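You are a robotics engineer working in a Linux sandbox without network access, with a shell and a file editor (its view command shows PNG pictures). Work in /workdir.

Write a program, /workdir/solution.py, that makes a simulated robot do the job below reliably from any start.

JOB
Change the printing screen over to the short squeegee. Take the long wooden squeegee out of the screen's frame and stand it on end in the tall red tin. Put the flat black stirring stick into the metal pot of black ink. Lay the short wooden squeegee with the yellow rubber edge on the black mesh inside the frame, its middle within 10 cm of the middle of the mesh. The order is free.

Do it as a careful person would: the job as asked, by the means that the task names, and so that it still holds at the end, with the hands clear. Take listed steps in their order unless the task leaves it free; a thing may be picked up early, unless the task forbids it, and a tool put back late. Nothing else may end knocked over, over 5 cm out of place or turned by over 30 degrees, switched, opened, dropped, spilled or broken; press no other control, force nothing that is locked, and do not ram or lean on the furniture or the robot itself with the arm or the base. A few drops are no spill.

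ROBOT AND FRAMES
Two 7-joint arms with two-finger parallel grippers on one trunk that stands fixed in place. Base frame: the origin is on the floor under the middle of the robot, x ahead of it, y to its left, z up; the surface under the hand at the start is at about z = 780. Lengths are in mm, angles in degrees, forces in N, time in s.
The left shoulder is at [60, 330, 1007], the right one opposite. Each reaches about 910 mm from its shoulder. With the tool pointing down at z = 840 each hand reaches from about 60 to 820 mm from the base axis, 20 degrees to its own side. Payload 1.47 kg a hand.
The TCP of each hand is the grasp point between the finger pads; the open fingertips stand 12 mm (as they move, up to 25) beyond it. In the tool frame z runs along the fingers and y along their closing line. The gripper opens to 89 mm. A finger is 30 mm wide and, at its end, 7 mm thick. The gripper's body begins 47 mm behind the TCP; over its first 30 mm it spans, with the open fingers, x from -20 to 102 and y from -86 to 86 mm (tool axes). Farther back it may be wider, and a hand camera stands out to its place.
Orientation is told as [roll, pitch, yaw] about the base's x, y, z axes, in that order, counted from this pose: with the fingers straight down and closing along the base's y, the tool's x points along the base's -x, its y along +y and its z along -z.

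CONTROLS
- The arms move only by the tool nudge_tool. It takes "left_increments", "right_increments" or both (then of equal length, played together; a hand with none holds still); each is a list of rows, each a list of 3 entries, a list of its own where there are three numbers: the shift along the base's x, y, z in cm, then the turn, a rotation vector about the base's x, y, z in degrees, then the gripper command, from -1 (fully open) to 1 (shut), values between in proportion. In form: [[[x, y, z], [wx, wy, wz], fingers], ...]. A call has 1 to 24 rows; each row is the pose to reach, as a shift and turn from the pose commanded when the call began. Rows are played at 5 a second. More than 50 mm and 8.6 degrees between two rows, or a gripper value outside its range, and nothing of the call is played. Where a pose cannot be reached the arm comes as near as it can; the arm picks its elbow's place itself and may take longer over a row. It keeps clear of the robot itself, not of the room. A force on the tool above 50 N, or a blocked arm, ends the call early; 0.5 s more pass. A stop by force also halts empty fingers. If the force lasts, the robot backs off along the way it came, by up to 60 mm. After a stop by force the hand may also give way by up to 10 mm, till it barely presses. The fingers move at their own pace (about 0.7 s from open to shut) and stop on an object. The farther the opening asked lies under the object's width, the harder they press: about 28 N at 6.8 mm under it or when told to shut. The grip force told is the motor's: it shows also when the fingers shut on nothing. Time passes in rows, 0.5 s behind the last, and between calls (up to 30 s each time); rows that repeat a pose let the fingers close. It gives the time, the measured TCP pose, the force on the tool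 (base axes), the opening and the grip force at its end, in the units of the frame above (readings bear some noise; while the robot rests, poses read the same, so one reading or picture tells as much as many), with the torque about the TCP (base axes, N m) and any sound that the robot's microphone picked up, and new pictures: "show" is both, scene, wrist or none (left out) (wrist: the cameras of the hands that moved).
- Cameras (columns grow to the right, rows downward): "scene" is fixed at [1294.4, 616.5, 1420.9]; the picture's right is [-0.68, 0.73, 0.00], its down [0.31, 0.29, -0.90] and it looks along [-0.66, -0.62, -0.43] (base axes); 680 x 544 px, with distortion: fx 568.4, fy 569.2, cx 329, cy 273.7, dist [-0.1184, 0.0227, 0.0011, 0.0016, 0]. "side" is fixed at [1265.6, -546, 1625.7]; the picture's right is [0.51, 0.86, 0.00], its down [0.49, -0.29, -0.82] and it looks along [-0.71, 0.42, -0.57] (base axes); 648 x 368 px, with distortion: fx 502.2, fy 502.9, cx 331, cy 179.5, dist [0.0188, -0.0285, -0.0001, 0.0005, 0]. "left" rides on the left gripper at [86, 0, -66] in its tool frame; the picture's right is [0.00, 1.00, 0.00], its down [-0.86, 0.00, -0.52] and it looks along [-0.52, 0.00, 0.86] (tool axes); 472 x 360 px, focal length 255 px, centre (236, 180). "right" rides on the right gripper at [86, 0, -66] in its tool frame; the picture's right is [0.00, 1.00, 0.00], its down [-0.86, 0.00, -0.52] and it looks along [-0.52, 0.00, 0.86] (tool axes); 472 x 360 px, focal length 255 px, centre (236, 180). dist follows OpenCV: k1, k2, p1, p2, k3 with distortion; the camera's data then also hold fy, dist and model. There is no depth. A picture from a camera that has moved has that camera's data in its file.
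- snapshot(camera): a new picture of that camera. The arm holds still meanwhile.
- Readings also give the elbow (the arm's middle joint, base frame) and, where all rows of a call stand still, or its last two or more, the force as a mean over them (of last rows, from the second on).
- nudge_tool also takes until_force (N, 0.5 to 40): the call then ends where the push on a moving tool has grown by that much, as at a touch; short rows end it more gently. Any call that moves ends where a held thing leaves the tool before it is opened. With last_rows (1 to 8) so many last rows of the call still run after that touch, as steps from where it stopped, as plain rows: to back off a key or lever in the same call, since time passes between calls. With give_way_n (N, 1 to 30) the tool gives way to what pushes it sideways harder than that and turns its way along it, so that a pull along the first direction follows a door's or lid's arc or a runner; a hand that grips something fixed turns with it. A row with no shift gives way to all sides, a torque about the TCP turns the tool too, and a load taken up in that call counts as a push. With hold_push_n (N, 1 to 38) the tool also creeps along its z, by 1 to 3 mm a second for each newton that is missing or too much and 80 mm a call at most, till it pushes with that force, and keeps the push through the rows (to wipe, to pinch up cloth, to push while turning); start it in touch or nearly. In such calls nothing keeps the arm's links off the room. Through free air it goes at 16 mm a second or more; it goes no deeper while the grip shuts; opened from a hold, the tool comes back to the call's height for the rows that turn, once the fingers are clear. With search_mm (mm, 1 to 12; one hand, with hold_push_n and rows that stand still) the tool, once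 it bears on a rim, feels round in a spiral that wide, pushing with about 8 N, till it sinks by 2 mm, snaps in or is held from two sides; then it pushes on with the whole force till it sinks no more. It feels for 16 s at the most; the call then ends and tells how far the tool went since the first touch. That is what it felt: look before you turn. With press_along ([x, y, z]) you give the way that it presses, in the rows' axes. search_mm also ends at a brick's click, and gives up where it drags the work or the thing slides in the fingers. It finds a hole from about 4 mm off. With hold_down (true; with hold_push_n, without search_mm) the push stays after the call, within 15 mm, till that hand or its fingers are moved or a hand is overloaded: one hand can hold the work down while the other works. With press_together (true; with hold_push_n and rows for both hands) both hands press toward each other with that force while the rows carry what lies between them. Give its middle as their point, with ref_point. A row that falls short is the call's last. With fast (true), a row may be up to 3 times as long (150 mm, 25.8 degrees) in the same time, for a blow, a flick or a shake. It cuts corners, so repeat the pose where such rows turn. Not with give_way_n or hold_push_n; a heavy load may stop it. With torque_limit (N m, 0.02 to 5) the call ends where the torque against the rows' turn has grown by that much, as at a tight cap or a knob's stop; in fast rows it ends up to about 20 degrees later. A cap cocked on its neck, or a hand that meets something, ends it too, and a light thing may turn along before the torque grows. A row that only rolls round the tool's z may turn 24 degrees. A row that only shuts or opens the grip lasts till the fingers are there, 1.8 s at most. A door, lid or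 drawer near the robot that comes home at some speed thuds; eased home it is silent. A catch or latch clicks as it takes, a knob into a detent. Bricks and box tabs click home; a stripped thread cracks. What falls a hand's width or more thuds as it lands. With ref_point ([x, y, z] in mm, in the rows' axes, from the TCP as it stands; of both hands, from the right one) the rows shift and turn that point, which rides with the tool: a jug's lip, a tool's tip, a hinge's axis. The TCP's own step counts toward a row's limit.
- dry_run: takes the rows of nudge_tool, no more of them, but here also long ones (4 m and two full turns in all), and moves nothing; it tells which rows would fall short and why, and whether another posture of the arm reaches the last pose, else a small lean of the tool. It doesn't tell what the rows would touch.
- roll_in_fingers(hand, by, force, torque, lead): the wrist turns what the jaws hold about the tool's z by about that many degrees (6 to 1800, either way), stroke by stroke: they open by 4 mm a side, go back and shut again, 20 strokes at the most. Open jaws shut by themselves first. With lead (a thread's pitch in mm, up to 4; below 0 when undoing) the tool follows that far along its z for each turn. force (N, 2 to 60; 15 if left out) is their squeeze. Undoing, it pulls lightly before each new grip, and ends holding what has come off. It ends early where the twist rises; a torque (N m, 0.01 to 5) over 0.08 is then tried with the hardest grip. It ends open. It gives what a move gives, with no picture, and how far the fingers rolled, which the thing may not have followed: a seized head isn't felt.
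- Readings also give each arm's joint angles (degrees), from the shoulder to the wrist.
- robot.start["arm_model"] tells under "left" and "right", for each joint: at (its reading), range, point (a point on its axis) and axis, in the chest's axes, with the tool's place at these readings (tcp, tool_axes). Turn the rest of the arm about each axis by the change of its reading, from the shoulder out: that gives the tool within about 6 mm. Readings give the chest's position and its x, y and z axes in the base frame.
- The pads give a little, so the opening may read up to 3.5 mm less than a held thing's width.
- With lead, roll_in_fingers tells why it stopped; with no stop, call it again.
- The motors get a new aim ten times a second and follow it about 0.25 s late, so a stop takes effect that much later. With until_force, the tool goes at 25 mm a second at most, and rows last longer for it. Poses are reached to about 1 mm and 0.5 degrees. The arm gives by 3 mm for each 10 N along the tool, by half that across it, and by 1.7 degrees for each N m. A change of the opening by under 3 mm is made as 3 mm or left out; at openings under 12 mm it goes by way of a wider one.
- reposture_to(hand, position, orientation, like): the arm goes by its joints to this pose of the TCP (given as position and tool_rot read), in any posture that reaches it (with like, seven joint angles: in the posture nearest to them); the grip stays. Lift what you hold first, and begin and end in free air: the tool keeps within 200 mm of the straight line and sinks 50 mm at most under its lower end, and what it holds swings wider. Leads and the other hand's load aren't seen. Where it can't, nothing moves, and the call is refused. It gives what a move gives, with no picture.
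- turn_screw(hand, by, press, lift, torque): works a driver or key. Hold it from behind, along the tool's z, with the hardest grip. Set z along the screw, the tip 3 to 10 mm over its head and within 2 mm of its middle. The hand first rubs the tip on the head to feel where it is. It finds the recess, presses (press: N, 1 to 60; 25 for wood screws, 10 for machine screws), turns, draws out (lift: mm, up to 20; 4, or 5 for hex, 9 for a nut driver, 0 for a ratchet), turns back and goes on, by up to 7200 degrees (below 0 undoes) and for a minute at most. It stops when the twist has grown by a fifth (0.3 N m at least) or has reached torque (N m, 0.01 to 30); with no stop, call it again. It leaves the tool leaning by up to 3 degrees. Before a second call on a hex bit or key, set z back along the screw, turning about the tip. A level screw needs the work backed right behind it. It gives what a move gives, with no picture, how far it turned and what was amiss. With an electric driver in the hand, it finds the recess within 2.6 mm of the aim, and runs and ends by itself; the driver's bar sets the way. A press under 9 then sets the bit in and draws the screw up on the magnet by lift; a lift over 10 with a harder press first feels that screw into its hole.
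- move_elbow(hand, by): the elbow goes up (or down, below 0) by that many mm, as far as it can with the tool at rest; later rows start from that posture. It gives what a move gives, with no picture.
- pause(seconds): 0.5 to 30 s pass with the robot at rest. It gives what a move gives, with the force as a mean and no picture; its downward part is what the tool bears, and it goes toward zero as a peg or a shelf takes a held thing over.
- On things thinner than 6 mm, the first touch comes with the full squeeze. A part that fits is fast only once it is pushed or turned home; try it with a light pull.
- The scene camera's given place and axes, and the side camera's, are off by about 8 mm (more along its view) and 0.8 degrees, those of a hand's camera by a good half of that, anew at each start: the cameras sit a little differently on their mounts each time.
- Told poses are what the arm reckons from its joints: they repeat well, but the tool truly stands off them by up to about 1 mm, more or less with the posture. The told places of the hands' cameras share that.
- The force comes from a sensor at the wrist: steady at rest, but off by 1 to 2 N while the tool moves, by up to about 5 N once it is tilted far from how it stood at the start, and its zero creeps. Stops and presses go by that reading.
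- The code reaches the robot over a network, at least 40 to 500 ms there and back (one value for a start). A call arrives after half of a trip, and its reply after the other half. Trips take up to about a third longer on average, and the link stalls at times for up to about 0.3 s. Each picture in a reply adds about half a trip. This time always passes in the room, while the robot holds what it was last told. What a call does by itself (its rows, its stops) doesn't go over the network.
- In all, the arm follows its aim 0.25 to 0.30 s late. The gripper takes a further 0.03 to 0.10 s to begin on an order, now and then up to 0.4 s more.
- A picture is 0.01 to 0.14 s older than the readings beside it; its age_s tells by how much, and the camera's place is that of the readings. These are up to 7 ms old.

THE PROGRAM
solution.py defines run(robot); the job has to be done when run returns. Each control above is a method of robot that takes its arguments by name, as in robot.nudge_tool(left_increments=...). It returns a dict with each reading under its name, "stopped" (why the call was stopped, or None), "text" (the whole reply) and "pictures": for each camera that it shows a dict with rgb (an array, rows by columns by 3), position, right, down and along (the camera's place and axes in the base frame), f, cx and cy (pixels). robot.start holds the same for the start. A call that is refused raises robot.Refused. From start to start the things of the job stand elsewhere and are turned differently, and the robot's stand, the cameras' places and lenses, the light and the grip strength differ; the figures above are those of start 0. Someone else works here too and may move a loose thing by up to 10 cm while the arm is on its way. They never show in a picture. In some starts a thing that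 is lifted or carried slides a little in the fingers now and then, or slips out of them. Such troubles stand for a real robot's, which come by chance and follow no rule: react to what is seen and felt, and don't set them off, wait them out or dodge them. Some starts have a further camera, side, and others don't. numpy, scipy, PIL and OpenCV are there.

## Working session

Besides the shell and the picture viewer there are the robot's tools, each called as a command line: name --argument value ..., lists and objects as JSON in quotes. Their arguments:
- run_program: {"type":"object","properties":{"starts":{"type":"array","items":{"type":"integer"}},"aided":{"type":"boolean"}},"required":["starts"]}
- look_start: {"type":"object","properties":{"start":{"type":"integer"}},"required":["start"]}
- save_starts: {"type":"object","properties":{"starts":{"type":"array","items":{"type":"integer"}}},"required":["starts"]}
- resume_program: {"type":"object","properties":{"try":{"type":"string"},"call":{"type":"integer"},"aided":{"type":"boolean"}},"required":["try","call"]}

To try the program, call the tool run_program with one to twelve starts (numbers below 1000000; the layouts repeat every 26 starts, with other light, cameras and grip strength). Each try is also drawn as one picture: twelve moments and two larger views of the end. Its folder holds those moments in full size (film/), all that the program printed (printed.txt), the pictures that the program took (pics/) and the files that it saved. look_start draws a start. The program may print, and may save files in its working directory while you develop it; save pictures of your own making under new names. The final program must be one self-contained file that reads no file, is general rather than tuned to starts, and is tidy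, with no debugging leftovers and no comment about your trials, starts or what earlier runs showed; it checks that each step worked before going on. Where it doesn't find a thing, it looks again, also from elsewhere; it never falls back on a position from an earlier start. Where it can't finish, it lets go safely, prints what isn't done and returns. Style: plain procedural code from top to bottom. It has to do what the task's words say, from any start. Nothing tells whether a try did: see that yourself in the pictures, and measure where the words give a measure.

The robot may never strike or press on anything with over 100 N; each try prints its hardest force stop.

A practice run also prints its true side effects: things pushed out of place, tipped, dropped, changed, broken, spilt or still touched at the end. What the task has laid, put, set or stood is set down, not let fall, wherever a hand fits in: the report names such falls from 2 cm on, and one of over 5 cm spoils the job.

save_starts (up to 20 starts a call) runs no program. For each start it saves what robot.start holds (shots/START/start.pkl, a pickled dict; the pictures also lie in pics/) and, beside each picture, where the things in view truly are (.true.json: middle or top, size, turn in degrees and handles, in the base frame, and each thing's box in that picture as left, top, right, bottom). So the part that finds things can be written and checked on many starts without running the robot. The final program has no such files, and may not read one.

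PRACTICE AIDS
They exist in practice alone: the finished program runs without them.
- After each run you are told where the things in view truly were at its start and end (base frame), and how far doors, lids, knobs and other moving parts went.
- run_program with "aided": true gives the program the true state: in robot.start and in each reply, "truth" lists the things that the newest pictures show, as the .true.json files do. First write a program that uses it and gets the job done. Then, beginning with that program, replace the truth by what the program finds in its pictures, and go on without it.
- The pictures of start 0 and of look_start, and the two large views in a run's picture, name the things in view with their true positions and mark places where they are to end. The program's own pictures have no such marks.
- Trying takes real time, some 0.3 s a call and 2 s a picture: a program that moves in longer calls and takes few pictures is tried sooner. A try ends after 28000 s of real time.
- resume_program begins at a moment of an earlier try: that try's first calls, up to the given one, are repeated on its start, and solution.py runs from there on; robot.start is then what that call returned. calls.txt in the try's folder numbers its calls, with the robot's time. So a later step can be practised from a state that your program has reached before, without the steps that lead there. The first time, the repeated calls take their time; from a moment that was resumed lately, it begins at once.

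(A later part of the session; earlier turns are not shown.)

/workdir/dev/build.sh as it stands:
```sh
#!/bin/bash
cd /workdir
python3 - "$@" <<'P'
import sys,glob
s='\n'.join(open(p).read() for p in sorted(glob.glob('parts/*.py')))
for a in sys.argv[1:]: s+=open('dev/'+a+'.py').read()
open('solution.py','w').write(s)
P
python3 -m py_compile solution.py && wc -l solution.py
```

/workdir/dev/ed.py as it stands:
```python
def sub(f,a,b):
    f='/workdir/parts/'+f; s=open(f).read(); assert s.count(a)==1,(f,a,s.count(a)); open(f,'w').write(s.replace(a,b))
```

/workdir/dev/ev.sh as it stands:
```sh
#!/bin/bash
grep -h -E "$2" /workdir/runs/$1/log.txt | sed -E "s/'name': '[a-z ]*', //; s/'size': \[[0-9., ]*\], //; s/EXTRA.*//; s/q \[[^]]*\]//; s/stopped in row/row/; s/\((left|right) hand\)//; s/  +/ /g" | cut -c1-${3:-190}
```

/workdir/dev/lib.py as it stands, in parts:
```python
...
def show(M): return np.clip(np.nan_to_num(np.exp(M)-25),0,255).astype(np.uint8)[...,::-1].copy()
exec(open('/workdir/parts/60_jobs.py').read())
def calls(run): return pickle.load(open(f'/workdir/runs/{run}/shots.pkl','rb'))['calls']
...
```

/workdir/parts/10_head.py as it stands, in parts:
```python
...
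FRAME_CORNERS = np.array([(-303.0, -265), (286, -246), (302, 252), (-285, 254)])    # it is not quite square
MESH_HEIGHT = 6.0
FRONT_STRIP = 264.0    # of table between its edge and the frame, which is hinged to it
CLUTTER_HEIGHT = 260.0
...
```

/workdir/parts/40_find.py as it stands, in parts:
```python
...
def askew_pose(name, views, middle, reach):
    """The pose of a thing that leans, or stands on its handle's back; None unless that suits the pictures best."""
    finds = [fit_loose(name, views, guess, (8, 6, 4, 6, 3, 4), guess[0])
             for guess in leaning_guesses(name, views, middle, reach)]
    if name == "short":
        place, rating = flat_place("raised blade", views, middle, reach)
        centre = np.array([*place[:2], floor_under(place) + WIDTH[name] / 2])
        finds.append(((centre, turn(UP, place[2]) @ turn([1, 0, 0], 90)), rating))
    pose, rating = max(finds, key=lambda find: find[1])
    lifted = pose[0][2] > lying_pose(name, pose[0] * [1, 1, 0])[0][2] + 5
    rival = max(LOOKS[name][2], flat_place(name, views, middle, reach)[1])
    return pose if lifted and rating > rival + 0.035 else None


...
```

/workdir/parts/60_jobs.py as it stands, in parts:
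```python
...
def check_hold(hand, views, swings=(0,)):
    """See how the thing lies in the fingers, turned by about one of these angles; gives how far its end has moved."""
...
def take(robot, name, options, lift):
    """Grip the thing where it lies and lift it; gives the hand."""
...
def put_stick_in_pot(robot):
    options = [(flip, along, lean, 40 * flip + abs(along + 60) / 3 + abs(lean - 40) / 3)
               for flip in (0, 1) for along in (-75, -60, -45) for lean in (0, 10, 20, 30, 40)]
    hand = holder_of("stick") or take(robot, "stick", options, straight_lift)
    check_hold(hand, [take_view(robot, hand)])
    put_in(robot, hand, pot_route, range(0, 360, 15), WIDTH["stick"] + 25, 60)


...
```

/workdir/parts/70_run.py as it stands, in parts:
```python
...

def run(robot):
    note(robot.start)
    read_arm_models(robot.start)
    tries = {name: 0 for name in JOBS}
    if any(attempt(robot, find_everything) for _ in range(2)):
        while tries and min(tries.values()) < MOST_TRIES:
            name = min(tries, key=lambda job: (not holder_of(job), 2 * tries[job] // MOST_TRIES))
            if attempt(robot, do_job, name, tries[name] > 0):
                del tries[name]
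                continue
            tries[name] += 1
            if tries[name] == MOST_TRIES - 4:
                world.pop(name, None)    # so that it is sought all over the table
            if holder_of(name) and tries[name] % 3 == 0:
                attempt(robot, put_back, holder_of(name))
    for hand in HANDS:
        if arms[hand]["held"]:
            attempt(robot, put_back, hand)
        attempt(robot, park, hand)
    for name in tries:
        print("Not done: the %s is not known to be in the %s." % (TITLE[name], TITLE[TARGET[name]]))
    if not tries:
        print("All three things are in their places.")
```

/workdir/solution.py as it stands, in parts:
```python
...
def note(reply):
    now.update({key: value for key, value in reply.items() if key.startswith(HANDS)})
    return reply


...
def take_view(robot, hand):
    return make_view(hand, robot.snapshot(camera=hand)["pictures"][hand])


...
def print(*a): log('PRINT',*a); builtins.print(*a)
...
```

run_program --starts '[59,60,61,62,63,64,65,66,67,68,69,70]' --aided true

```text
start 59: the program ran to its end; ended at 261 s after 167 calls; force stops 0; side effects: none; picture: runs/023_start59/film.png
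truly, at the start (base frame, mm): long squeegee middle [584.0, -2.0, 796.0], turned -90.0 degrees; red tool tin middle [253.0, -436.0, 865.0], turned 125.0 degrees; black ink stirrer middle [349.0, 131.0, 783.0], turned -171.0 degrees; black ink pot middle [375.0, 223.0, 823.0], turned -90.0 degrees; short squeegee middle [324.0, -145.0, 790.0], turned -90.0 degrees; screen mesh top [760.0, -2.0, 786.0], turned -90.0 degrees
truly, at the end (base frame, mm): long squeegee middle [250.0, -436.0, 931.0], turned 158.0 degrees; red tool tin middle [253.0, -436.0, 865.0], turned 125.0 degrees; black ink stirrer middle [343.0, 231.0, 861.0], turned -17.0 degrees; black ink pot middle [375.0, 223.0, 823.0], turned -91.0 degrees; short squeegee middle [762.0, 0.0, 796.0], turned -30.0 degrees; screen mesh top [760.0, -2.0, 786.0], turned -90.0 degrees
truly, parts that move: printing screen turns from 0 (shut) to 100 (open) degrees: -0 at the start, -0 to -0 on the way, -0 at the end; right wing screw turns from 0 (shut) to 180 (open) degrees: 0 at the start, 0 to 0 on the way, 0 at the end; middle wing screw turns from 0 (shut) to 180 (open) degrees: 0 at the start, 0 to 0 on the way, 0 at the end
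Setback: the right arm was stopped on its way.
The short squeegee is no longer in the hand.
All three things are in their places.

start 60: the program ran to its end; ended at 408 s after 258 calls; force stops 0; side effects: none; picture: runs/023_start60/film.png
truly, at the start (base frame, mm): long squeegee middle [634.0, 48.0, 796.0], turned -90.0 degrees; red tool tin middle [354.0, -381.0, 865.0], turned -100.0 degrees; black ink stirrer middle [483.0, -52.0, 783.0], turned 81.0 degrees; black ink pot middle [460.0, 163.0, 823.0], turned 124.0 degrees; short squeegee middle [374.0, -95.0, 790.0], turned -90.0 degrees; screen mesh top [810.0, 48.0, 786.0], turned -90.0 degrees
truly, at the end (base frame, mm): long squeegee middle [352.0, -381.0, 932.0], turned -54.0 degrees; red tool tin middle [354.0, -381.0, 865.0], turned -100.0 degrees; black ink stirrer middle [441.0, 137.0, 860.0], turned 49.0 degrees; black ink pot middle [460.0, 163.0, 823.0], turned 124.0 degrees; short squeegee middle [810.0, 51.0, 796.0], turned -30.0 degrees; screen mesh top [810.0, 48.0, 786.0], turned -90.0 degrees
truly, parts that move: printing screen turns from 0 (shut) to 100 (open) degrees: -0 at the start, -0 to -0 on the way, -0 at the end; middle wing screw turns from 0 (shut) to 180 (open) degrees: 0 at the start, 0 to 0 on the way, 0 at the end; left wing screw turns from 0 (shut) to 180 (open) degrees: 0 at the start, 0 to 0 on the way, 0 at the end; right wing screw turns from 0 (shut) to 180 (open) degrees: 0 at the start, 0 to 0 on the way, 0 at the end
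Setback: the hand with the short squeegee was stopped.
The short squeegee is no longer in the hand.
Setback: the stirring stick has moved.
All three things are in their places.

start 61: the program ran to its end; ended at 405 s after 252 calls; force stops 0; side effects: none; picture: runs/023_start61/film.png
truly, at the start (base frame, mm): long squeegee middle [634.0, 48.0, 796.0], turned -90.0 degrees; red tool tin middle [363.0, -402.0, 865.0], turned -25.0 degrees; black ink stirrer middle [268.0, 195.0, 783.0], turned -85.0 degrees; black ink pot middle [457.0, 310.0, 823.0], turned 66.0 degrees; short squeegee middle [374.0, -95.0, 790.0], turned -90.0 degrees; screen mesh top [810.0, 48.0, 786.0], turned -90.0 degrees
truly, at the end (base frame, mm): long squeegee middle [361.0, -403.0, 931.0], turned -23.0 degrees; red tool tin middle [363.0, -402.0, 865.0], turned -25.0 degrees; black ink stirrer middle [473.0, 284.0, 859.0], turned -60.0 degrees; black ink pot middle [457.0, 310.0, 823.0], turned 66.0 degrees; short squeegee middle [776.0, 63.0, 796.0], turned -30.0 degrees; screen mesh top [810.0, 48.0, 786.0], turned -90.0 degrees
truly, parts that move: printing screen turns from 0 (shut) to 100 (open) degrees: -0 at the start, -0 to -0 on the way, -0 at the end; middle wing screw turns from 0 (shut) to 180 (open) degrees: 0 at the start, 0 to 0 on the way, 0 at the end; left wing screw turns from 0 (shut) to 180 (open) degrees: 0 at the start, 0 to 0 on the way, 0 at the end; right wing screw turns from 0 (shut) to 180 (open) degrees: 0 at the start, 0 to 0 on the way, 0 at the end
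Setback: the long squeegee has slipped out of the hand.
The long squeegee is no longer in the hand.
Setback: the hand can't reach into the ink pot.
Setback: the hand can't reach into the ink pot.
Setback: the hand can't reach into the ink pot.
All three things are in their places.

start 62: the program ran to its end; ended at 279 s after 141 calls; force stops 0; side effects: none; picture: runs/023_start62/film.png
truly, at the start (base frame, mm): long squeegee middle [684.0, -2.0, 796.0], turned -90.0 degrees; red tool tin middle [473.0, -436.0, 865.0], turned -141.0 degrees; black ink stirrer middle [320.0, 17.0, 783.0], turned -92.0 degrees; black ink pot middle [520.0, 258.0, 823.0], turned 151.0 degrees; short squeegee middle [424.0, -145.0, 790.0], turned -90.0 degrees; screen mesh top [860.0, -2.0, 786.0], turned -90.0 degrees
truly, at the end (base frame, mm): long squeegee middle [469.0, -437.0, 931.0], turned -123.0 degrees; red tool tin middle [473.0, -436.0, 865.0], turned -141.0 degrees; black ink stirrer middle [542.0, 280.0, 859.0], turned -136.0 degrees; black ink pot middle [520.0, 258.0, 823.0], turned 151.0 degrees; short squeegee middle [825.0, 14.0, 796.0], turned -30.0 degrees; screen mesh top [860.0, -2.0, 786.0], turned -90.0 degrees
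truly, parts that move: printing screen turns from 0 (shut) to 100 (open) degrees: -0 at the start, -0 to -0 on the way, -0 at the end; middle wing screw turns from 0 (shut) to 180 (open) degrees: 0 at the start, 0 to 0 on the way, 0 at the end; right wing screw turns from 0 (shut) to 180 (open) degrees: 0 at the start, 0 to 0 on the way, 0 at the end
All three things are in their places.

start 63: the program ran to its end; ended at 547 s after 295 calls; force stops 0; side effects: none; picture: runs/023_start63/film.png
truly, at the start (base frame, mm): long squeegee middle [634.0, -2.0, 796.0], turned -90.0 degrees; red tool tin middle [300.0, -477.0, 865.0], turned -13.0 degrees; black ink stirrer middle [423.0, 81.0, 783.0], turned 68.0 degrees; black ink pot middle [459.0, 253.0, 823.0], turned 100.0 degrees; short squeegee middle [374.0, -145.0, 790.0], turned -90.0 degrees; screen mesh top [810.0, -2.0, 786.0], turned -90.0 degrees
truly, at the end (base frame, mm): long squeegee middle [300.0, -480.0, 931.0], turned -12.0 degrees; red tool tin middle [300.0, -477.0, 865.0], turned -13.0 degrees; black ink stirrer middle [429.0, 260.0, 861.0], turned -13.0 degrees; black ink pot middle [461.0, 252.0, 823.0], turned 100.0 degrees; short squeegee middle [809.0, 1.0, 796.0], turned -30.0 degrees; screen mesh top [810.0, -2.0, 786.0], turned -90.0 degrees
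truly, parts that move: printing screen turns from 0 (shut) to 100 (open) degrees: -0 at the start, -0 to -0 on the way, -0 at the end; middle wing screw turns from 0 (shut) to 180 (open) degrees: 0 at the start, 0 to 0 on the way, 0 at the end; left wing screw turns from 0 (shut) to 180 (open) degrees: 0 at the start, 0 to 0 on the way, 0 at the end; right wing screw turns from 0 (shut) to 180 (open) degrees: 0 at the start, 0 to 0 on the way, 0 at the end
Setback: the hand with the long squeegee was stopped.
The long squeegee is no longer in the hand.
Setback: the hand with the short squeegee was stopped.
The short squeegee is no longer in the hand.
Setback: the short squeegee did not lie flat.
Setback: the hand with the short squeegee was stopped.
The short squeegee is no longer in the hand.
Setback: the stirring stick has slipped out of the hand.
The stirring stick is no longer in the hand.
All three things are in their places.

start 64: the program ran to its end; ended at 327 s after 177 calls; force stops 0; side effects: none; picture: runs/023_start64/film.png
truly, at the start (base frame, mm): long squeegee middle [634.0, -2.0, 796.0], turned -90.0 degrees; red tool tin middle [408.0, -426.0, 865.0], turned -25.0 degrees; black ink stirrer middle [470.0, -159.0, 783.0], turned 76.0 degrees; black ink pot middle [473.0, 141.0, 823.0], turned -60.0 degrees; short squeegee middle [374.0, -145.0, 790.0], turned -90.0 degrees; screen mesh top [810.0, -2.0, 786.0], turned -90.0 degrees
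truly, at the end (base frame, mm): long squeegee middle [406.0, -429.0, 931.0], turned -27.0 degrees; red tool tin middle [408.0, -426.0, 865.0], turned -25.0 degrees; black ink stirrer middle [442.0, 136.0, 859.0], turned 11.0 degrees; black ink pot middle [474.0, 141.0, 823.0], turned -60.0 degrees; short squeegee middle [810.0, 0.0, 796.0], turned -150.0 degrees; screen mesh top [810.0, -2.0, 786.0], turned -90.0 degrees
truly, parts that move: printing screen turns from 0 (shut) to 100 (open) degrees: -0 at the start, -0 to -0 on the way, -0 at the end; right wing screw turns from 0 (shut) to 180 (open) degrees: 0 at the start, 0 to 0 on the way, 0 at the end; middle wing screw turns from 0 (shut) to 180 (open) degrees: 0 at the start, 0 to 0 on the way, 0 at the end; left wing screw turns from 0 (shut) to 180 (open) degrees: 0 at the start, 0 to 0 on the way, 0 at the end
Setback: the hand with the long squeegee was stopped.
The long squeegee is no longer in the hand.
All three things are in their places.

start 65: the program ran to its end; ended at 295 s after 145 calls; force stops 0; side effects: none; picture: runs/023_start65/film.png
truly, at the start (base frame, mm): long squeegee middle [634.0, 48.0, 796.0], turned -90.0 degrees; red tool tin middle [373.0, -459.0, 865.0], turned -36.0 degrees; black ink stirrer middle [333.0, 80.0, 783.0], turned 36.0 degrees; black ink pot middle [460.0, 304.0, 823.0], turned 81.0 degrees; short squeegee middle [374.0, -95.0, 790.0], turned -90.0 degrees; screen mesh top [810.0, 48.0, 786.0], turned -90.0 degrees
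truly, at the end (base frame, mm): long squeegee middle [371.0, -461.0, 931.0], turned -36.0 degrees; red tool tin middle [373.0, -459.0, 865.0], turned -36.0 degrees; black ink stirrer middle [474.0, 275.0, 860.0], turned 116.0 degrees; black ink pot middle [460.0, 304.0, 823.0], turned 80.0 degrees; short squeegee middle [772.0, 64.0, 796.0], turned -30.0 degrees; screen mesh top [810.0, 48.0, 786.0], turned -90.0 degrees
truly, parts that move: printing screen turns from 0 (shut) to 100 (open) degrees: -0 at the start, -0 to -0 on the way, -0 at the end; middle wing screw turns from 0 (shut) to 180 (open) degrees: 0 at the start, 0 to 0 on the way, 0 at the end; left wing screw turns from 0 (shut) to 180 (open) degrees: 0 at the start, 0 to 0 on the way, 0 at the end; right wing screw turns from 0 (shut) to 180 (open) degrees: 0 at the start, 0 to 0 on the way, 0 at the end
All three things are in their places.

start 66: the program ran to its end; ended at 306 s after 174 calls; force stops 0; side effects: none; picture: runs/023_start66/film.png
truly, at the start (base frame, mm): long squeegee middle [634.0, 48.0, 796.0], turned -90.0 degrees; red tool tin middle [375.0, -502.0, 865.0], turned -126.0 degrees; black ink stirrer middle [298.0, 158.0, 783.0], turned -100.0 degrees; black ink pot middle [460.0, 238.0, 823.0], turned 163.0 degrees; short squeegee middle [374.0, -95.0, 790.0], turned -90.0 degrees; screen mesh top [810.0, 48.0, 786.0], turned -90.0 degrees
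truly, at the end (base frame, mm): long squeegee middle [372.0, -505.0, 931.0], turned -107.0 degrees; red tool tin middle [375.0, -502.0, 865.0], turned -126.0 degrees; black ink stirrer middle [487.0, 252.0, 859.0], turned -151.0 degrees; black ink pot middle [459.0, 237.0, 823.0], turned 162.0 degrees; short squeegee middle [775.0, 64.0, 796.0], turned -30.0 degrees; screen mesh top [810.0, 48.0, 786.0], turned -90.0 degrees
truly, parts that move: printing screen turns from 0 (shut) to 100 (open) degrees: -0 at the start, -0 to -0 on the way, -0 at the end; middle wing screw turns from 0 (shut) to 180 (open) degrees: 0 at the start, 0 to 0 on the way, 0 at the end; left wing screw turns from 0 (shut) to 180 (open) degrees: 0 at the start, 0 to 0 on the way, 0 at the end; right wing screw turns from 0 (shut) to 180 (open) degrees: 0 at the start, 0 to 0 on the way, 0 at the end
Setback: the fingers did not get hold of the stirring stick.
All three things are in their places.

start 67: the program ran to its end; ended at 313 s after 172 calls; force stops 0; side effects: none; picture: runs/023_start67/film.png
truly, at the start (base frame, mm): long squeegee middle [634.0, 48.0, 796.0], turned -90.0 degrees; red tool tin middle [381.0, -435.0, 865.0], turned -15.0 degrees; black ink stirrer middle [485.0, -23.0, 783.0], turned -87.0 degrees; black ink pot middle [364.0, 245.0, 823.0], turned 85.0 degrees; short squeegee middle [374.0, -95.0, 790.0], turned -90.0 degrees; screen mesh top [810.0, 48.0, 786.0], turned -90.0 degrees
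truly, at the end (base frame, mm): long squeegee middle [379.0, -436.0, 931.0], turned -15.0 degrees; red tool tin middle [381.0, -435.0, 865.0], turned -15.0 degrees; black ink stirrer middle [334.0, 253.0, 860.0], turned -14.0 degrees; black ink pot middle [365.0, 245.0, 823.0], turned 85.0 degrees; short squeegee middle [775.0, 65.0, 796.0], turned -30.0 degrees; screen mesh top [810.0, 48.0, 786.0], turned -90.0 degrees
truly, parts that move: printing screen turns from 0 (shut) to 100 (open) degrees: -0 at the start, -0 to -0 on the way, -0 at the end; middle wing screw turns from 0 (shut) to 180 (open) degrees: 0 at the start, 0 to 0 on the way, 0 at the end; left wing screw turns from 0 (shut) to 180 (open) degrees: 0 at the start, 0 to 0 on the way, 0 at the end; right wing screw turns from 0 (shut) to 180 (open) degrees: 0 at the start, 0 to 0 on the way, 0 at the end
Setback: there was no room to grasp the stirring stick.
All three things are in their places.

start 68: the program ran to its end; ended at 276 s after 176 calls; force stops 0; side effects: none; picture: runs/023_start68/film.png
truly, at the start (base frame, mm): long squeegee middle [634.0, 48.0, 796.0], turned -90.0 degrees; red tool tin middle [315.0, -298.0, 865.0], turned 79.0 degrees; black ink stirrer middle [340.0, 198.0, 783.0], turned -83.0 degrees; black ink pot middle [455.0, 157.0, 823.0], turned -45.0 degrees; short squeegee middle [374.0, -95.0, 790.0], turned -90.0 degrees; screen mesh top [810.0, 48.0, 786.0], turned -90.0 degrees
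truly, at the end (base frame, mm): long squeegee middle [314.0, -298.0, 931.0], turned -57.0 degrees; red tool tin middle [315.0, -298.0, 865.0], turned 79.0 degrees; black ink stirrer middle [484.0, 165.0, 859.0], turned -164.0 degrees; black ink pot middle [454.0, 157.0, 823.0], turned -45.0 degrees; short squeegee middle [772.0, 65.0, 796.0], turned -30.0 degrees; screen mesh top [810.0, 48.0, 786.0], turned -90.0 degrees
truly, parts that move: printing screen turns from 0 (shut) to 100 (open) degrees: -0 at the start, -0 to -0 on the way, -0 at the end; middle wing screw turns from 0 (shut) to 180 (open) degrees: 0 at the start, 0 to 0 on the way, 0 at the end; left wing screw turns from 0 (shut) to 180 (open) degrees: 0 at the start, 0 to 0 on the way, 0 at the end; right wing screw turns from 0 (shut) to 180 (open) degrees: 0 at the start, 0 to 0 on the way, 0 at the end
Setback: the stirring stick has slipped out of the hand.
The stirring stick is no longer in the hand.
All three things are in their places.

start 69: the program ran to its end; ended at 478 s after 263 calls; force stops 0; side effects: none; picture: runs/023_start69/film.png
truly, at the start (base frame, mm): long squeegee middle [634.0, 48.0, 796.0], turned -90.0 degrees; red tool tin middle [406.0, -454.0, 865.0], turned 60.0 degrees; black ink stirrer middle [331.0, 165.0, 783.0], turned 101.0 degrees; black ink pot middle [457.0, 155.0, 823.0], turned 137.0 degrees; short squeegee middle [374.0, -95.0, 790.0], turned -90.0 degrees; screen mesh top [810.0, 48.0, 786.0], turned -90.0 degrees
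truly, at the end (base frame, mm): long squeegee middle [403.0, -455.0, 931.0], turned 76.0 degrees; red tool tin middle [406.0, -454.0, 865.0], turned 60.0 degrees; black ink stirrer middle [430.0, 170.0, 859.0], turned -30.0 degrees; black ink pot middle [458.0, 154.0, 823.0], turned 137.0 degrees; short squeegee middle [776.0, 63.0, 796.0], turned -30.0 degrees; screen mesh top [810.0, 48.0, 786.0], turned -90.0 degrees
truly, parts that move: printing screen turns from 0 (shut) to 100 (open) degrees: -0 at the start, -0 to -0 on the way, -0 at the end; middle wing screw turns from 0 (shut) to 180 (open) degrees: 0 at the start, 0 to 0 on the way, 0 at the end; left wing screw turns from 0 (shut) to 180 (open) degrees: 0 at the start, 0 to 0 on the way, 0 at the end; right wing screw turns from 0 (shut) to 180 (open) degrees: 0 at the start, 0 to 0 on the way, 0 at the end
Setback: the left arm was stopped on its way.
The short squeegee is no longer in the hand.
Setback: the short squeegee did not lie flat.
Setback: the stirring stick has slipped out of the hand.
The stirring stick is no longer in the hand.
Setback: the stirring stick did not lie flat.
All three things are in their places.

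start 70: the program ran to its end; ended at 259 s after 151 calls; force stops 0; side effects: none; picture: runs/023_start70/film.png
truly, at the start (base frame, mm): long squeegee middle [634.0, 48.0, 796.0], turned -90.0 degrees; red tool tin middle [313.0, -329.0, 865.0], turned 3.0 degrees; black ink stirrer middle [332.0, 112.0, 783.0], turned -94.0 degrees; black ink pot middle [429.0, 74.0, 823.0], turned 119.0 degrees; short squeegee middle [374.0, -95.0, 790.0], turned -90.0 degrees; screen mesh top [810.0, 48.0, 786.0], turned -90.0 degrees
truly, at the end (base frame, mm): long squeegee middle [312.0, -331.0, 931.0], turned 4.0 degrees; red tool tin middle [313.0, -329.0, 865.0], turned 3.0 degrees; black ink stirrer middle [459.0, 74.0, 859.0], turned -180.0 degrees; black ink pot middle [427.0, 75.0, 823.0], turned 119.0 degrees; short squeegee middle [773.0, 63.0, 796.0], turned -30.0 degrees; screen mesh top [810.0, 48.0, 786.0], turned -90.0 degrees
truly, parts that move: printing screen turns from 0 (shut) to 100 (open) degrees: -0 at the start, -0 to -0 on the way, -0 at the end; middle wing screw turns from 0 (shut) to 180 (open) degrees: 0 at the start, 0 to 0 on the way, 0 at the end; left wing screw turns from 0 (shut) to 180 (open) degrees: 0 at the start, 0 to 0 on the way, 0 at the end; right wing screw turns from 0 (shut) to 180 (open) degrees: 0 at the start, 0 to 0 on the way, 0 at the end
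All three things are in their places.
```

```bash
cd /workdir && echo 61; dev/ev.sh 023_start61 "GRASP stick|HOLD stick|PRINT|MOVED" 150 | tail -14; echo 66; dev/ev.sh 023_start66 "GRASP stick|LOCATE stick|PRINT|MOVED|STOP" 170 | tail -14 | head -7; echo 67; dev/ev.sh 023_start67 "GRASP stick|DRAG|PRINT|MOVED" 150 | tail -8; echo 69;  dev/ev.sh 023_start69 "LEANING stick|GRASP stick|DRAG|PRINT|MOVED" 170 | tail -12
```

```text
61
PRINT The long squeegee is no longer in the hand.
GRASP stick left [ 1. -60. 0. 53.3]
HOLD stick [37] [44.4 -3.3 9.4] end [142.2 -7.6 -10.9] bend 101.7 err [-17. -3.2 -23. ] 0.77 0.64
PRINT Setback: the hand can't reach into the ink pot.
HOLD stick [40] [44.4 -3.3 9.4] end [142.2 -7.6 -10.9] bend 101.7 err [-17.2 -2.4 -23.8] 0.76 0.79
PRINT Setback: the hand can't reach into the ink pot.
HOLD stick [43] [44.4 -3.3 9.4] end [142.2 -7.6 -10.9] bend 101.7 err [-17.2 -2.4 -23.8] 0.80 0.79
PRINT Setback: the hand can't reach into the ink pot.
GRASP stick left [ 1. -60. 10. 50.]
HOLD stick [51] [59.2 -0. 34.5] end [157.7 0. 51.9] bend 80.0 err [ 2.2 0.1 -4.8] 0.74 0.69
HOLD stick [52, 53] [52.2 0.2 41.2] end [148.7 -0.4 67.3] bend 74.8 err [-2.2 -0.1 0.7] 0.83 0.82 0.83 0.69
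HOLD stick [54, 55] [52.2 0.2 41.2] end [148.7 -0.4 67.3] bend 74.8 err [-2.3 0.7 0.1] 0.79 0.78 0.73 0.80
244 391.1 nudge l [481. 268.9 926.4] [ 0.3 -36.8 -60.2] Fz 0.1 w 46.5 |stick [473. 284. 859.] y-60.0 t46 [784.0, 933.0] MOVED
PRINT All three things are in their places.
66
LOCATE stick [27] True [ 298.5 157.2 -100.4] err [ 0.5 -0.8 -0.4] 0.74 0.54 0.55 0.52 0.58 0.50 0.74 0.1s
LOCATE stick [28] True [ 298.7 157. -100.5] err [ 0.7 -1. -0.5] 0.79 0.57 0.61 0.55 0.57 0.54 0.79 0.1s
LOCATE stick [29] True [ 298.6 156.9 -100.4] err [ 0.6 -1.1 -0.4] 0.59 0.79 0.62 0.58 0.55 0.64 0.79 0.1s
115 199.7 nudge l [311.6 228.2 808.6] [ 0. 30. 79.6] Fz 0.9 w 35.7 STOP row 10 : touch |stick [297. 67. 783.] y-101.0 t0 [780.0, 787.0] MOVED 
PRINT Setback: the fingers did not get hold of the stirring stick.
LOCATE stick [32, 33] True [ 298.2 66.9 -100.7] err [ 1.2 -0.1 0.3] 0.63 0.46 0.46 0.42 0.52 0.39 0.32 0.4s
GRASP stick left [ 0. -60. 40. 0.]
67
GRASP stick None None
DRAG stick [-30. 0. 0.]
114 210.7 nudge l [449.5 -24.2 813.9] [-0.1 14.9 30.1] Fz 3.8 w 0.0 |stick [457. -24. 783.] y-87.0 t0 [780.0, 787.0] MOVED
PRINT Setback: there was no room to grasp the stirring stick.
GRASP stick left [ 0. -60. 40. 0.]
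164 301.0 nudge l [310.9 261. 937.8] [ 0.1 -12.1 165. ] Fz -0.3 w 46.4 |stick [334. 253. 860.] y-14.0 t46 [786.0, 934.0] MOVED
PRINT All three things are in their places.
69
149 269.2 nudge l [769.7 65.5 811.6] [ 0.2 15.3 150.2] Fz 0.5 w 88.9 |short [776. 63. 796.] y-30.0 t84 [780.0, 813.0] MOVED
GRASP stick left [ 0. -60. 0. 13.3]
PRINT Setback: the stirring stick has slipped out of the hand.
PRINT The stirring stick is no longer in the hand.
LEANING stick [40, 41] [336.1 149.8 789.1] [1.8 2.7] best 0.63 flat 0.59 true [336.0, 149.0, 783.0] 0
DRAG stick [19.3 23. 0. ]
206 373.0 nudge r [349.4 205.1 810.9] [ -0.1 0. -119.9] Fz 5.8 w 0.0 |stick [353. 171. 783.] y100.0 t0 [780.0, 787.0] MOVED
PRINT Setback: the stirring stick did not lie flat.
LEANING stick [46, 47] None None best 0.62 flat 0.60 true [353.0, 171.0, 783.0] 0
GRASP stick left [ 0. -60. 40. 0.]
255 464.8 nudge l [414.1 179.7 945.4] [ -0.1 -13.6 149.9] Fz 0.0 w 46.4 |stick [430. 170. 859.] y-30.0 t46 [785.0, 933.0] MOVED
PRINT All three things are in their places.
```

```bash
cd /workdir && python3 - <<'P'
exec(open('/workdir/dev/ed.py').read())
sub('60_jobs.py','''take(robot, "stick", options, straight_lift)
    check_hold(hand, [take_view(robot, hand)])
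''','''take(robot, "stick", options, straight_lift)
''')
sub('40_find.py','[0][2] + 5\n','[0][2] + 8\n')
P
dev/build.sh; awk 'length>120' solution.py; grep -n -E "truth|open\(|pickle|import |log\(|print\(|sleep|start[0-9]|TODO|debug" solution.py; python3 - <<'P'
import ast,re
s=open('/workdir/solution.py').read(); t=ast.parse(s)
names=[n.name for n in t.body if isinstance(n,(ast.FunctionDef,ast.ClassDef))]+[x.id for n in t.body if isinstance(n,ast.Assign) for g in n.targets for x in ast.walk(g) if isinstance(x,ast.Name)]
print('unused:',[n for n in names if len(re.findall(r'\b'+n+r'\b',s))<2])
for f in ast.walk(t):
    if isinstance(f,ast.FunctionDef):
        st={x.id for x in ast.walk(f) if isinstance(x,ast.Name) and isinstance(x.ctx,ast.Store)}|{a.arg for a in f.args.args}
        ld={x.id for x in ast.walk(f) if isinstance(x,ast.Name) and isinstance(x.ctx,ast.Load)}
        if st-ld-{'_'}: print(f.name,st-ld-{'_'})
P
grep -n "#" solution.py | grep -v -- "-----" | cut -c1-170
```

```text
1410 solution.py
7:from collections import Counter
8:from itertools import product
10:import cv2
11:import numpy as np
12:from scipy.optimize import least_squares
13:from scipy.spatial.transform import Rotation
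460:    return {"hand": hand, "rgb": picture["rgb"], "log": np.log(picture["rgb"].astype(np.float32) + 25),
1045:def way_into_the_open(name, pose):
1084:    by = way_into_the_open(name, pose)
1319:            print("The %s is no longer in the hand." % TITLE[arm["held"]])
1373:        print("Setback: %s." % setback)
1377:        print("Backing off was refused: %s" % refusal)
1408:        print("Not done: the %s is not known to be in the %s." % (TITLE[name], TITLE[TARGET[name]]))
1410:        print("All three things are in their places.")
unused: ['run']
straight_lift {'option'}
21:# First looks of the left hand (the right one mirrors them): x, y, heading, slant, distance.
24:WORK_PLACE = ((600, -50), (430, 620))    # its middle, and how far it reaches along x and y
30:FARTHEST = {"tin": 600, "frame": 950, "pot": 750}    # from the shoulder of a hand that is to bring something there
32:# Sizes of the things.
40:FRAME_CORNERS = np.array([(-303.0, -265), (286, -246), (302, 252), (-285, 254)])    # it is not quite square
42:FRONT_STRIP = 264.0    # of table between its edge and the frame, which is hinged to it
45:now = {}              # the newest readings
46:arms = {}             # for each hand: its joints, its commanded pose and opening, what it holds
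47:world = {}            # for each thing that has been found: x, y, heading
48:table = {"z": 780.0}  # the height of its top
49:tried = Counter()     # how often each way of grasping, putting in or searching has been tried
552:#
553:# A shape is a list of probes on a thing's edges, in its own frame: u along it, v across it (toward a squeegee's
554:# blade), w through it.  A probe compares the log colours just inside and just outside the edge.
556:# How much a step in red, green and blue, and a step of any kind, speak for an edge.
566:# An outline shows the thing's side wall too, a border lies on its face, a rim is a thin line on its face.
569:# For each thing: after how much of a turn it looks the same, the step of the search, the least rating to be believed.
765:        leeway = 0.1    # a vessel that shows just where it stood needs less proof
1009:        # A small outline tells little of a small swing, so the pictures have to speak clearly for one.
1400:                world.pop(name, None)    # so that it is sought all over the table
```

```bash
cd /workdir && python3 - <<'P'
exec(open('/workdir/dev/ed.py').read())
sub('10_head.py','''now = {}              # the newest readings
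arms = {}             # for each hand: its joints, its commanded pose and opening, what it holds
world = {}            # for each thing that has been found: x, y, heading
table = {"z": 780.0}  # the height of its top
tried = Counter()     # how often each way of grasping, putting in or searching has been tried
''','''now = {}                     # the newest readings
arms = {}                    # for each hand: its joints, its commanded pose and opening, what it holds
world = {}                   # for each thing that has been found: x, y, heading
table = {"z": TABLE_HEIGHT}  # the height of its top, as measured
tried = Counter()            # how often each way of grasping, putting in or searching has been tried
''')
sub('10_head.py','''MESH_HEIGHT = 6.0
''','''TABLE_HEIGHT, MESH_HEIGHT = 780.0, 6.0
''')
sub('70_run.py','''def run(robot):
    note(robot.start)
''','''def run(robot):
    world.clear()
    tried.clear()
    table["z"] = TABLE_HEIGHT
    note(robot.start)
''')
P
dev/build.sh; md5sum solution.py
```

```text
1413 solution.py
f897676521a9033dd2f09f5f2bfa20d7  solution.py
```

run_program --starts '[1001,2003,3005,4007,5009,6011,7013,8015,9017,10019,11021,12023]'

```text
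start 1001: the program ran to its end; ended at 255 s after 145 calls; force stops 0; side effects: none; picture: runs/024_start1001/film.png
truly, at the start (base frame, mm): long squeegee middle [634.0, 48.0, 796.0], turned -90.0 degrees; red tool tin middle [373.0, -459.0, 865.0], turned -36.0 degrees; black ink stirrer middle [333.0, 80.0, 783.0], turned 36.0 degrees; black ink pot middle [460.0, 304.0, 823.0], turned 81.0 degrees; short squeegee middle [374.0, -95.0, 790.0], turned -90.0 degrees; screen mesh top [810.0, 48.0, 786.0], turned -90.0 degrees
truly, at the end (base frame, mm): long squeegee middle [371.0, -459.0, 931.0], turned -34.0 degrees; red tool tin middle [373.0, -459.0, 865.0], turned -36.0 degrees; black ink stirrer middle [476.0, 274.0, 861.0], turned 118.0 degrees; black ink pot middle [460.0, 303.0, 823.0], turned 81.0 degrees; short squeegee middle [776.0, 62.0, 796.0], turned -30.0 degrees; screen mesh top [810.0, 48.0, 786.0], turned -90.0 degrees
truly, parts that move: printing screen turns from 0 (shut) to 100 (open) degrees: -0 at the start, -0 to -0 on the way, -0 at the end; middle wing screw turns from 0 (shut) to 180 (open) degrees: 0 at the start, 0 to 0 on the way, 0 at the end; right wing screw turns from 0 (shut) to 180 (open) degrees: 0 at the start, 0 to 0 on the way, 0 at the end
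All three things are in their places.

start 2003: the program ran to its end; ended at 227 s after 145 calls; force stops 0; side effects: none; picture: runs/024_start2003/film.png
truly, at the start (base frame, mm): long squeegee middle [584.0, 48.0, 796.0], turned -90.0 degrees; red tool tin middle [246.0, -400.0, 865.0], turned 7.0 degrees; black ink stirrer middle [310.0, 100.0, 783.0], turned -90.0 degrees; black ink pot middle [411.0, 167.0, 823.0], turned 89.0 degrees; short squeegee middle [324.0, -95.0, 790.0], turned -90.0 degrees; screen mesh top [760.0, 48.0, 786.0], turned -90.0 degrees
truly, at the end (base frame, mm): long squeegee middle [247.0, -402.0, 931.0], turned 24.0 degrees; red tool tin middle [246.0, -400.0, 865.0], turned 7.0 degrees; black ink stirrer middle [438.0, 182.0, 859.0], turned -151.0 degrees; black ink pot middle [411.0, 167.0, 823.0], turned 89.0 degrees; short squeegee middle [761.0, 50.0, 796.0], turned -30.0 degrees; screen mesh top [760.0, 48.0, 786.0], turned -90.0 degrees
truly, parts that move: printing screen turns from 0 (shut) to 100 (open) degrees: -0 at the start, -0 to -0 on the way, -0 at the end; middle wing screw turns from 0 (shut) to 180 (open) degrees: 0 at the start, 0 to 0 on the way, 0 at the end; left wing screw turns from 0 (shut) to 180 (open) degrees: 0 at the start, 0 to 0 on the way, 0 at the end; right wing screw turns from 0 (shut) to 180 (open) degrees: 0 at the start, 0 to 0 on the way, 0 at the end
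All three things are in their places.

start 3005: the program ran to its end; ended at 348 s after 174 calls; force stops 0; side effects: none; picture: runs/024_start3005/film.png
truly, at the start (base frame, mm): long squeegee middle [634.0, 48.0, 796.0], turned -90.0 degrees; red tool tin middle [381.0, -435.0, 865.0], turned -15.0 degrees; black ink stirrer middle [485.0, -23.0, 783.0], turned -87.0 degrees; black ink pot middle [364.0, 245.0, 823.0], turned 85.0 degrees; short squeegee middle [374.0, -95.0, 790.0], turned -90.0 degrees; screen mesh top [810.0, 48.0, 786.0], turned -90.0 degrees
truly, at the end (base frame, mm): long squeegee middle [379.0, -438.0, 931.0], turned -16.0 degrees; red tool tin middle [381.0, -435.0, 865.0], turned -15.0 degrees; black ink stirrer middle [335.0, 253.0, 860.0], turned -15.0 degrees; black ink pot middle [366.0, 244.0, 823.0], turned 86.0 degrees; short squeegee middle [773.0, 65.0, 796.0], turned -30.0 degrees; screen mesh top [810.0, 48.0, 786.0], turned -90.0 degrees
truly, parts that move: printing screen turns from 0 (shut) to 100 (open) degrees: -0 at the start, -0 to -0 on the way, -0 at the end; middle wing screw turns from 0 (shut) to 180 (open) degrees: 0 at the start, 0 to 0 on the way, 0 at the end; left wing screw turns from 0 (shut) to 180 (open) degrees: 0 at the start, 0 to 0 on the way, 0 at the end; right wing screw turns from 0 (shut) to 180 (open) degrees: 0 at the start, 0 to 0 on the way, 0 at the end
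Setback: there was no room to grasp the stirring stick.
All three things are in their places.

start 4007: the program ran to its end; ended at 334 s after 177 calls; force stops 0; side effects: none; picture: runs/024_start4007/film.png
truly, at the start (base frame, mm): long squeegee middle [584.0, 48.0, 796.0], turned -90.0 degrees; red tool tin middle [361.0, -309.0, 865.0], turned -167.0 degrees; black ink stirrer middle [412.0, -51.0, 783.0], turned -89.0 degrees; black ink pot middle [410.0, 129.0, 823.0], turned -54.0 degrees; short squeegee middle [324.0, -95.0, 790.0], turned -90.0 degrees; screen mesh top [760.0, 48.0, 786.0], turned -90.0 degrees
truly, at the end (base frame, mm): long squeegee middle [360.0, -311.0, 931.0], turned -136.0 degrees; red tool tin middle [361.0, -309.0, 865.0], turned -167.0 degrees; black ink stirrer middle [436.0, 147.0, 859.0], turned -146.0 degrees; black ink pot middle [410.0, 129.0, 823.0], turned -54.0 degrees; short squeegee middle [761.0, 48.0, 796.0], turned -31.0 degrees; screen mesh top [760.0, 48.0, 786.0], turned -90.0 degrees
truly, parts that move: printing screen turns from 0 (shut) to 100 (open) degrees: -0 at the start, -0 to -0 on the way, -0 at the end; middle wing screw turns from 0 (shut) to 180 (open) degrees: 0 at the start, 0 to 0 on the way, 0 at the end; right wing screw turns from 0 (shut) to 180 (open) degrees: 0 at the start, 0 to 0 on the way, 0 at the end
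Setback: the stirring stick is not where it was.
All three things are in their places.

start 5009: the program ran to its end; ended at 272 s after 143 calls; force stops 0; side effects: none; picture: runs/024_start5009/film.png
truly, at the start (base frame, mm): long squeegee middle [634.0, 48.0, 796.0], turned -90.0 degrees; red tool tin middle [406.0, -454.0, 865.0], turned 60.0 degrees; black ink stirrer middle [331.0, 165.0, 783.0], turned 101.0 degrees; black ink pot middle [457.0, 155.0, 823.0], turned 137.0 degrees; short squeegee middle [374.0, -95.0, 790.0], turned -90.0 degrees; screen mesh top [810.0, 48.0, 786.0], turned -90.0 degrees
truly, at the end (base frame, mm): long squeegee middle [401.0, -454.0, 931.0], turned 78.0 degrees; red tool tin middle [406.0, -454.0, 865.0], turned 60.0 degrees; black ink stirrer middle [465.0, 126.0, 859.0], turned 105.0 degrees; black ink pot middle [457.0, 157.0, 823.0], turned 138.0 degrees; short squeegee middle [774.0, 63.0, 796.0], turned -31.0 degrees; screen mesh top [810.0, 48.0, 786.0], turned -90.0 degrees
truly, parts that move: printing screen turns from 0 (shut) to 100 (open) degrees: -0 at the start, -0 to -0 on the way, -0 at the end; middle wing screw turns from 0 (shut) to 180 (open) degrees: 0 at the start, 0 to 0 on the way, 0 at the end; left wing screw turns from 0 (shut) to 180 (open) degrees: 0 at the start, 0 to 0 on the way, 0 at the end; right wing screw turns from 0 (shut) to 180 (open) degrees: 0 at the start, 0 to 0 on the way, 0 at the end
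All three things are in their places.

start 6011: the program ran to its end; ended at 269 s after 143 calls; force stops 0; side effects: none; picture: runs/024_start6011/film.png
truly, at the start (base frame, mm): long squeegee middle [634.0, 48.0, 796.0], turned -90.0 degrees; red tool tin middle [419.0, -443.0, 865.0], turned 151.0 degrees; black ink stirrer middle [309.0, 232.0, 783.0], turned -69.0 degrees; black ink pot middle [460.0, 152.0, 823.0], turned 43.0 degrees; short squeegee middle [374.0, -95.0, 790.0], turned -90.0 degrees; screen mesh top [810.0, 48.0, 786.0], turned -90.0 degrees
truly, at the end (base frame, mm): long squeegee middle [417.0, -445.0, 931.0], turned -176.0 degrees; red tool tin middle [419.0, -443.0, 865.0], turned 151.0 degrees; black ink stirrer middle [438.0, 174.0, 859.0], turned -45.0 degrees; black ink pot middle [460.0, 152.0, 823.0], turned 43.0 degrees; short squeegee middle [773.0, 64.0, 796.0], turned -31.0 degrees; screen mesh top [810.0, 48.0, 786.0], turned -90.0 degrees
truly, parts that move: printing screen turns from 0 (shut) to 100 (open) degrees: -0 at the start, -0 to -0 on the way, -0 at the end; middle wing screw turns from 0 (shut) to 180 (open) degrees: 0 at the start, 0 to 0 on the way, 0 at the end; left wing screw turns from 0 (shut) to 180 (open) degrees: 0 at the start, 0 to 0 on the way, 0 at the end; right wing screw turns from 0 (shut) to 180 (open) degrees: 0 at the start, 0 to 0 on the way, 0 at the end
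All three things are in their places.

start 7013: the program ran to its end; ended at 328 s after 178 calls; force stops 0; side effects: none; picture: runs/024_start7013/film.png
truly, at the start (base frame, mm): long squeegee middle [634.0, 148.0, 796.0], turned -90.0 degrees; red tool tin middle [398.0, -422.0, 865.0], turned -96.0 degrees; black ink stirrer middle [312.0, 254.0, 783.0], turned 112.0 degrees; black ink pot middle [469.0, 260.0, 823.0], turned -36.0 degrees; short squeegee middle [374.0, 5.0, 790.0], turned -90.0 degrees; screen mesh top [810.0, 148.0, 786.0], turned -90.0 degrees
truly, at the end (base frame, mm): long squeegee middle [398.0, -422.0, 932.0], turned -50.0 degrees; red tool tin middle [398.0, -422.0, 865.0], turned -96.0 degrees; black ink stirrer middle [478.0, 230.0, 860.0], turned 107.0 degrees; black ink pot middle [468.0, 261.0, 823.0], turned -36.0 degrees; short squeegee middle [811.0, 149.0, 796.0], turned -31.0 degrees; screen mesh top [810.0, 148.0, 786.0], turned -90.0 degrees
truly, parts that move: printing screen turns from 0 (shut) to 100 (open) degrees: -0 at the start, -0 to -0 on the way, -0 at the end; middle wing screw turns from 0 (shut) to 180 (open) degrees: 0 at the start, 0 to 0 on the way, 0 at the end; left wing screw turns from 0 (shut) to 180 (open) degrees: 0 at the start, 0 to 0 on the way, 0 at the end; right wing screw turns from 0 (shut) to 180 (open) degrees: 0 at the start, 0 to 0 on the way, 0 at the end
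Setback: the stirring stick has slipped out of the hand.
The stirring stick is no longer in the hand.
All three things are in their places.

start 8015: the program ran to its end; ended at 233 s after 141 calls; force stops 0; side effects: none; picture: runs/024_start8015/film.png
truly, at the start (base frame, mm): long squeegee middle [584.0, -2.0, 796.0], turned -90.0 degrees; red tool tin middle [253.0, -436.0, 865.0], turned 125.0 degrees; black ink stirrer middle [349.0, 131.0, 783.0], turned -171.0 degrees; black ink pot middle [375.0, 223.0, 823.0], turned -91.0 degrees; short squeegee middle [324.0, -145.0, 790.0], turned -90.0 degrees; screen mesh top [760.0, -2.0, 786.0], turned -90.0 degrees
truly, at the end (base frame, mm): long squeegee middle [248.0, -438.0, 931.0], turned 160.0 degrees; red tool tin middle [253.0, -436.0, 865.0], turned 125.0 degrees; black ink stirrer middle [344.0, 222.0, 860.0], turned 1.0 degrees; black ink pot middle [377.0, 223.0, 823.0], turned -91.0 degrees; short squeegee middle [761.0, 0.0, 796.0], turned -135.0 degrees; screen mesh top [760.0, -2.0, 786.0], turned -90.0 degrees
truly, parts that move: printing screen turns from 0 (shut) to 100 (open) degrees: -0 at the start, -0 to -0 on the way, -0 at the end; middle wing screw turns from 0 (shut) to 180 (open) degrees: 0 at the start, 0 to 0 on the way, 0 at the end; right wing screw turns from 0 (shut) to 180 (open) degrees: 0 at the start, 0 to 0 on the way, 0 at the end; left wing screw turns from 0 (shut) to 180 (open) degrees: 0 at the start, 0 to 0 on the way, 0 at the end
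All three things are in their places.

start 9017: the program ran to its end; ended at 315 s after 183 calls; force stops 0; side effects: none; picture: runs/024_start9017/film.png
truly, at the start (base frame, mm): long squeegee middle [634.0, 48.0, 796.0], turned -90.0 degrees; red tool tin middle [358.0, -469.0, 865.0], turned -106.0 degrees; black ink stirrer middle [295.0, 177.0, 783.0], turned -65.0 degrees; black ink pot middle [412.0, 159.0, 823.0], turned -180.0 degrees; short squeegee middle [374.0, -95.0, 790.0], turned -90.0 degrees; screen mesh top [810.0, 48.0, 786.0], turned -90.0 degrees
truly, at the end (base frame, mm): long squeegee middle [358.0, -470.0, 931.0], turned -51.0 degrees; red tool tin middle [358.0, -469.0, 865.0], turned -106.0 degrees; black ink stirrer middle [388.0, 179.0, 860.0], turned -41.0 degrees; black ink pot middle [412.0, 158.0, 823.0], turned 180.0 degrees; short squeegee middle [811.0, 51.0, 796.0], turned -30.0 degrees; screen mesh top [810.0, 48.0, 786.0], turned -90.0 degrees
truly, parts that move: printing screen turns from 0 (shut) to 100 (open) degrees: -0 at the start, -0 to -0 on the way, -0 at the end; middle wing screw turns from 0 (shut) to 180 (open) degrees: 0 at the start, 0 to 0 on the way, 0 at the end; left wing screw turns from 0 (shut) to 180 (open) degrees: 0 at the start, 0 to 0 on the way, 0 at the end; right wing screw turns from 0 (shut) to 180 (open) degrees: 0 at the start, 0 to 0 on the way, 0 at the end
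Setback: the stirring stick has slipped out of the hand.
The stirring stick is no longer in the hand.
All three things are in their places.

start 10019: the program ran to its end; ended at 274 s after 141 calls; force stops 0; side effects: none; picture: runs/024_start10019/film.png
truly, at the start (base frame, mm): long squeegee middle [634.0, 48.0, 796.0], turned -90.0 degrees; red tool tin middle [363.0, -402.0, 865.0], turned -25.0 degrees; black ink stirrer middle [268.0, 195.0, 783.0], turned -85.0 degrees; black ink pot middle [457.0, 310.0, 823.0], turned 66.0 degrees; short squeegee middle [374.0, -95.0, 790.0], turned -90.0 degrees; screen mesh top [810.0, 48.0, 786.0], turned -90.0 degrees
truly, at the end (base frame, mm): long squeegee middle [361.0, -403.0, 931.0], turned -24.0 degrees; red tool tin middle [363.0, -402.0, 865.0], turned -25.0 degrees; black ink stirrer middle [476.0, 287.0, 859.0], turned -47.0 degrees; black ink pot middle [456.0, 311.0, 823.0], turned 66.0 degrees; short squeegee middle [775.0, 64.0, 796.0], turned -30.0 degrees; screen mesh top [810.0, 48.0, 786.0], turned -90.0 degrees
truly, parts that move: printing screen turns from 0 (shut) to 100 (open) degrees: -0 at the start, -0 to -0 on the way, -0 at the end; middle wing screw turns from 0 (shut) to 180 (open) degrees: 0 at the start, 0 to 0 on the way, 0 at the end; left wing screw turns from 0 (shut) to 180 (open) degrees: 0 at the start, 0 to 0 on the way, 0 at the end; right wing screw turns from 0 (shut) to 180 (open) degrees: 0 at the start, 0 to 0 on the way, 0 at the end
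All three things are in their places.

start 11021: the program ran to its end; ended at 283 s after 176 calls; force stops 0; side effects: none; picture: runs/024_start11021/film.png
truly, at the start (base frame, mm): long squeegee middle [634.0, -2.0, 796.0], turned -90.0 degrees; red tool tin middle [411.0, -297.0, 865.0], turned 96.0 degrees; black ink stirrer middle [357.0, 103.0, 783.0], turned 160.0 degrees; black ink pot middle [449.0, 231.0, 823.0], turned 157.0 degrees; short squeegee middle [374.0, -145.0, 790.0], turned -90.0 degrees; screen mesh top [810.0, -2.0, 786.0], turned -90.0 degrees
truly, at the end (base frame, mm): long squeegee middle [409.0, -297.0, 931.0], turned 112.0 degrees; red tool tin middle [411.0, -297.0, 865.0], turned 96.0 degrees; black ink stirrer middle [419.0, 240.0, 860.0], turned -21.0 degrees; black ink pot middle [450.0, 230.0, 823.0], turned 157.0 degrees; short squeegee middle [811.0, -1.0, 796.0], turned -30.0 degrees; screen mesh top [810.0, -2.0, 786.0], turned -90.0 degrees
truly, parts that move: printing screen turns from 0 (shut) to 100 (open) degrees: -0 at the start, -0 to -0 on the way, -0 at the end; middle wing screw turns from 0 (shut) to 180 (open) degrees: 0 at the start, 0 to 0 on the way, 0 at the end; left wing screw turns from 0 (shut) to 180 (open) degrees: 0 at the start, 0 to 0 on the way, 0 at the end; right wing screw turns from 0 (shut) to 180 (open) degrees: 0 at the start, 0 to 0 on the way, 0 at the end
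Setback: the stirring stick has slipped out of the hand.
The stirring stick is no longer in the hand.
All three things are in their places.

start 12023: the program ran to its end; ended at 405 s after 207 calls; force stops 0; side effects: none; picture: runs/024_start12023/film.png
truly, at the start (base frame, mm): long squeegee middle [634.0, -2.0, 796.0], turned -90.0 degrees; red tool tin middle [300.0, -477.0, 865.0], turned -13.0 degrees; black ink stirrer middle [423.0, 81.0, 783.0], turned 68.0 degrees; black ink pot middle [459.0, 253.0, 823.0], turned 100.0 degrees; short squeegee middle [374.0, -145.0, 790.0], turned -90.0 degrees; screen mesh top [810.0, -2.0, 786.0], turned -90.0 degrees
truly, at the end (base frame, mm): long squeegee middle [298.0, -481.0, 931.0], turned -16.0 degrees; red tool tin middle [300.0, -477.0, 865.0], turned -13.0 degrees; black ink stirrer middle [447.0, 223.0, 860.0], turned 67.0 degrees; black ink pot middle [459.0, 252.0, 823.0], turned 100.0 degrees; short squeegee middle [811.0, -1.0, 796.0], turned -150.0 degrees; screen mesh top [810.0, -2.0, 786.0], turned -90.0 degrees
truly, parts that move: printing screen turns from 0 (shut) to 100 (open) degrees: -0 at the start, -0 to -0 on the way, -0 at the end; middle wing screw turns from 0 (shut) to 180 (open) degrees: 0 at the start, 0 to 0 on the way, 0 at the end; right wing screw turns from 0 (shut) to 180 (open) degrees: 0 at the start, 0 to 0 on the way, 0 at the end; left wing screw turns from 0 (shut) to 180 (open) degrees: 0 at the start, 0 to 0 on the way, 0 at the end
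Setback: the stirring stick has slipped out of the hand.
The stirring stick is no longer in the hand.
Setback: the stirring stick has moved.
All three things are in their places.
```

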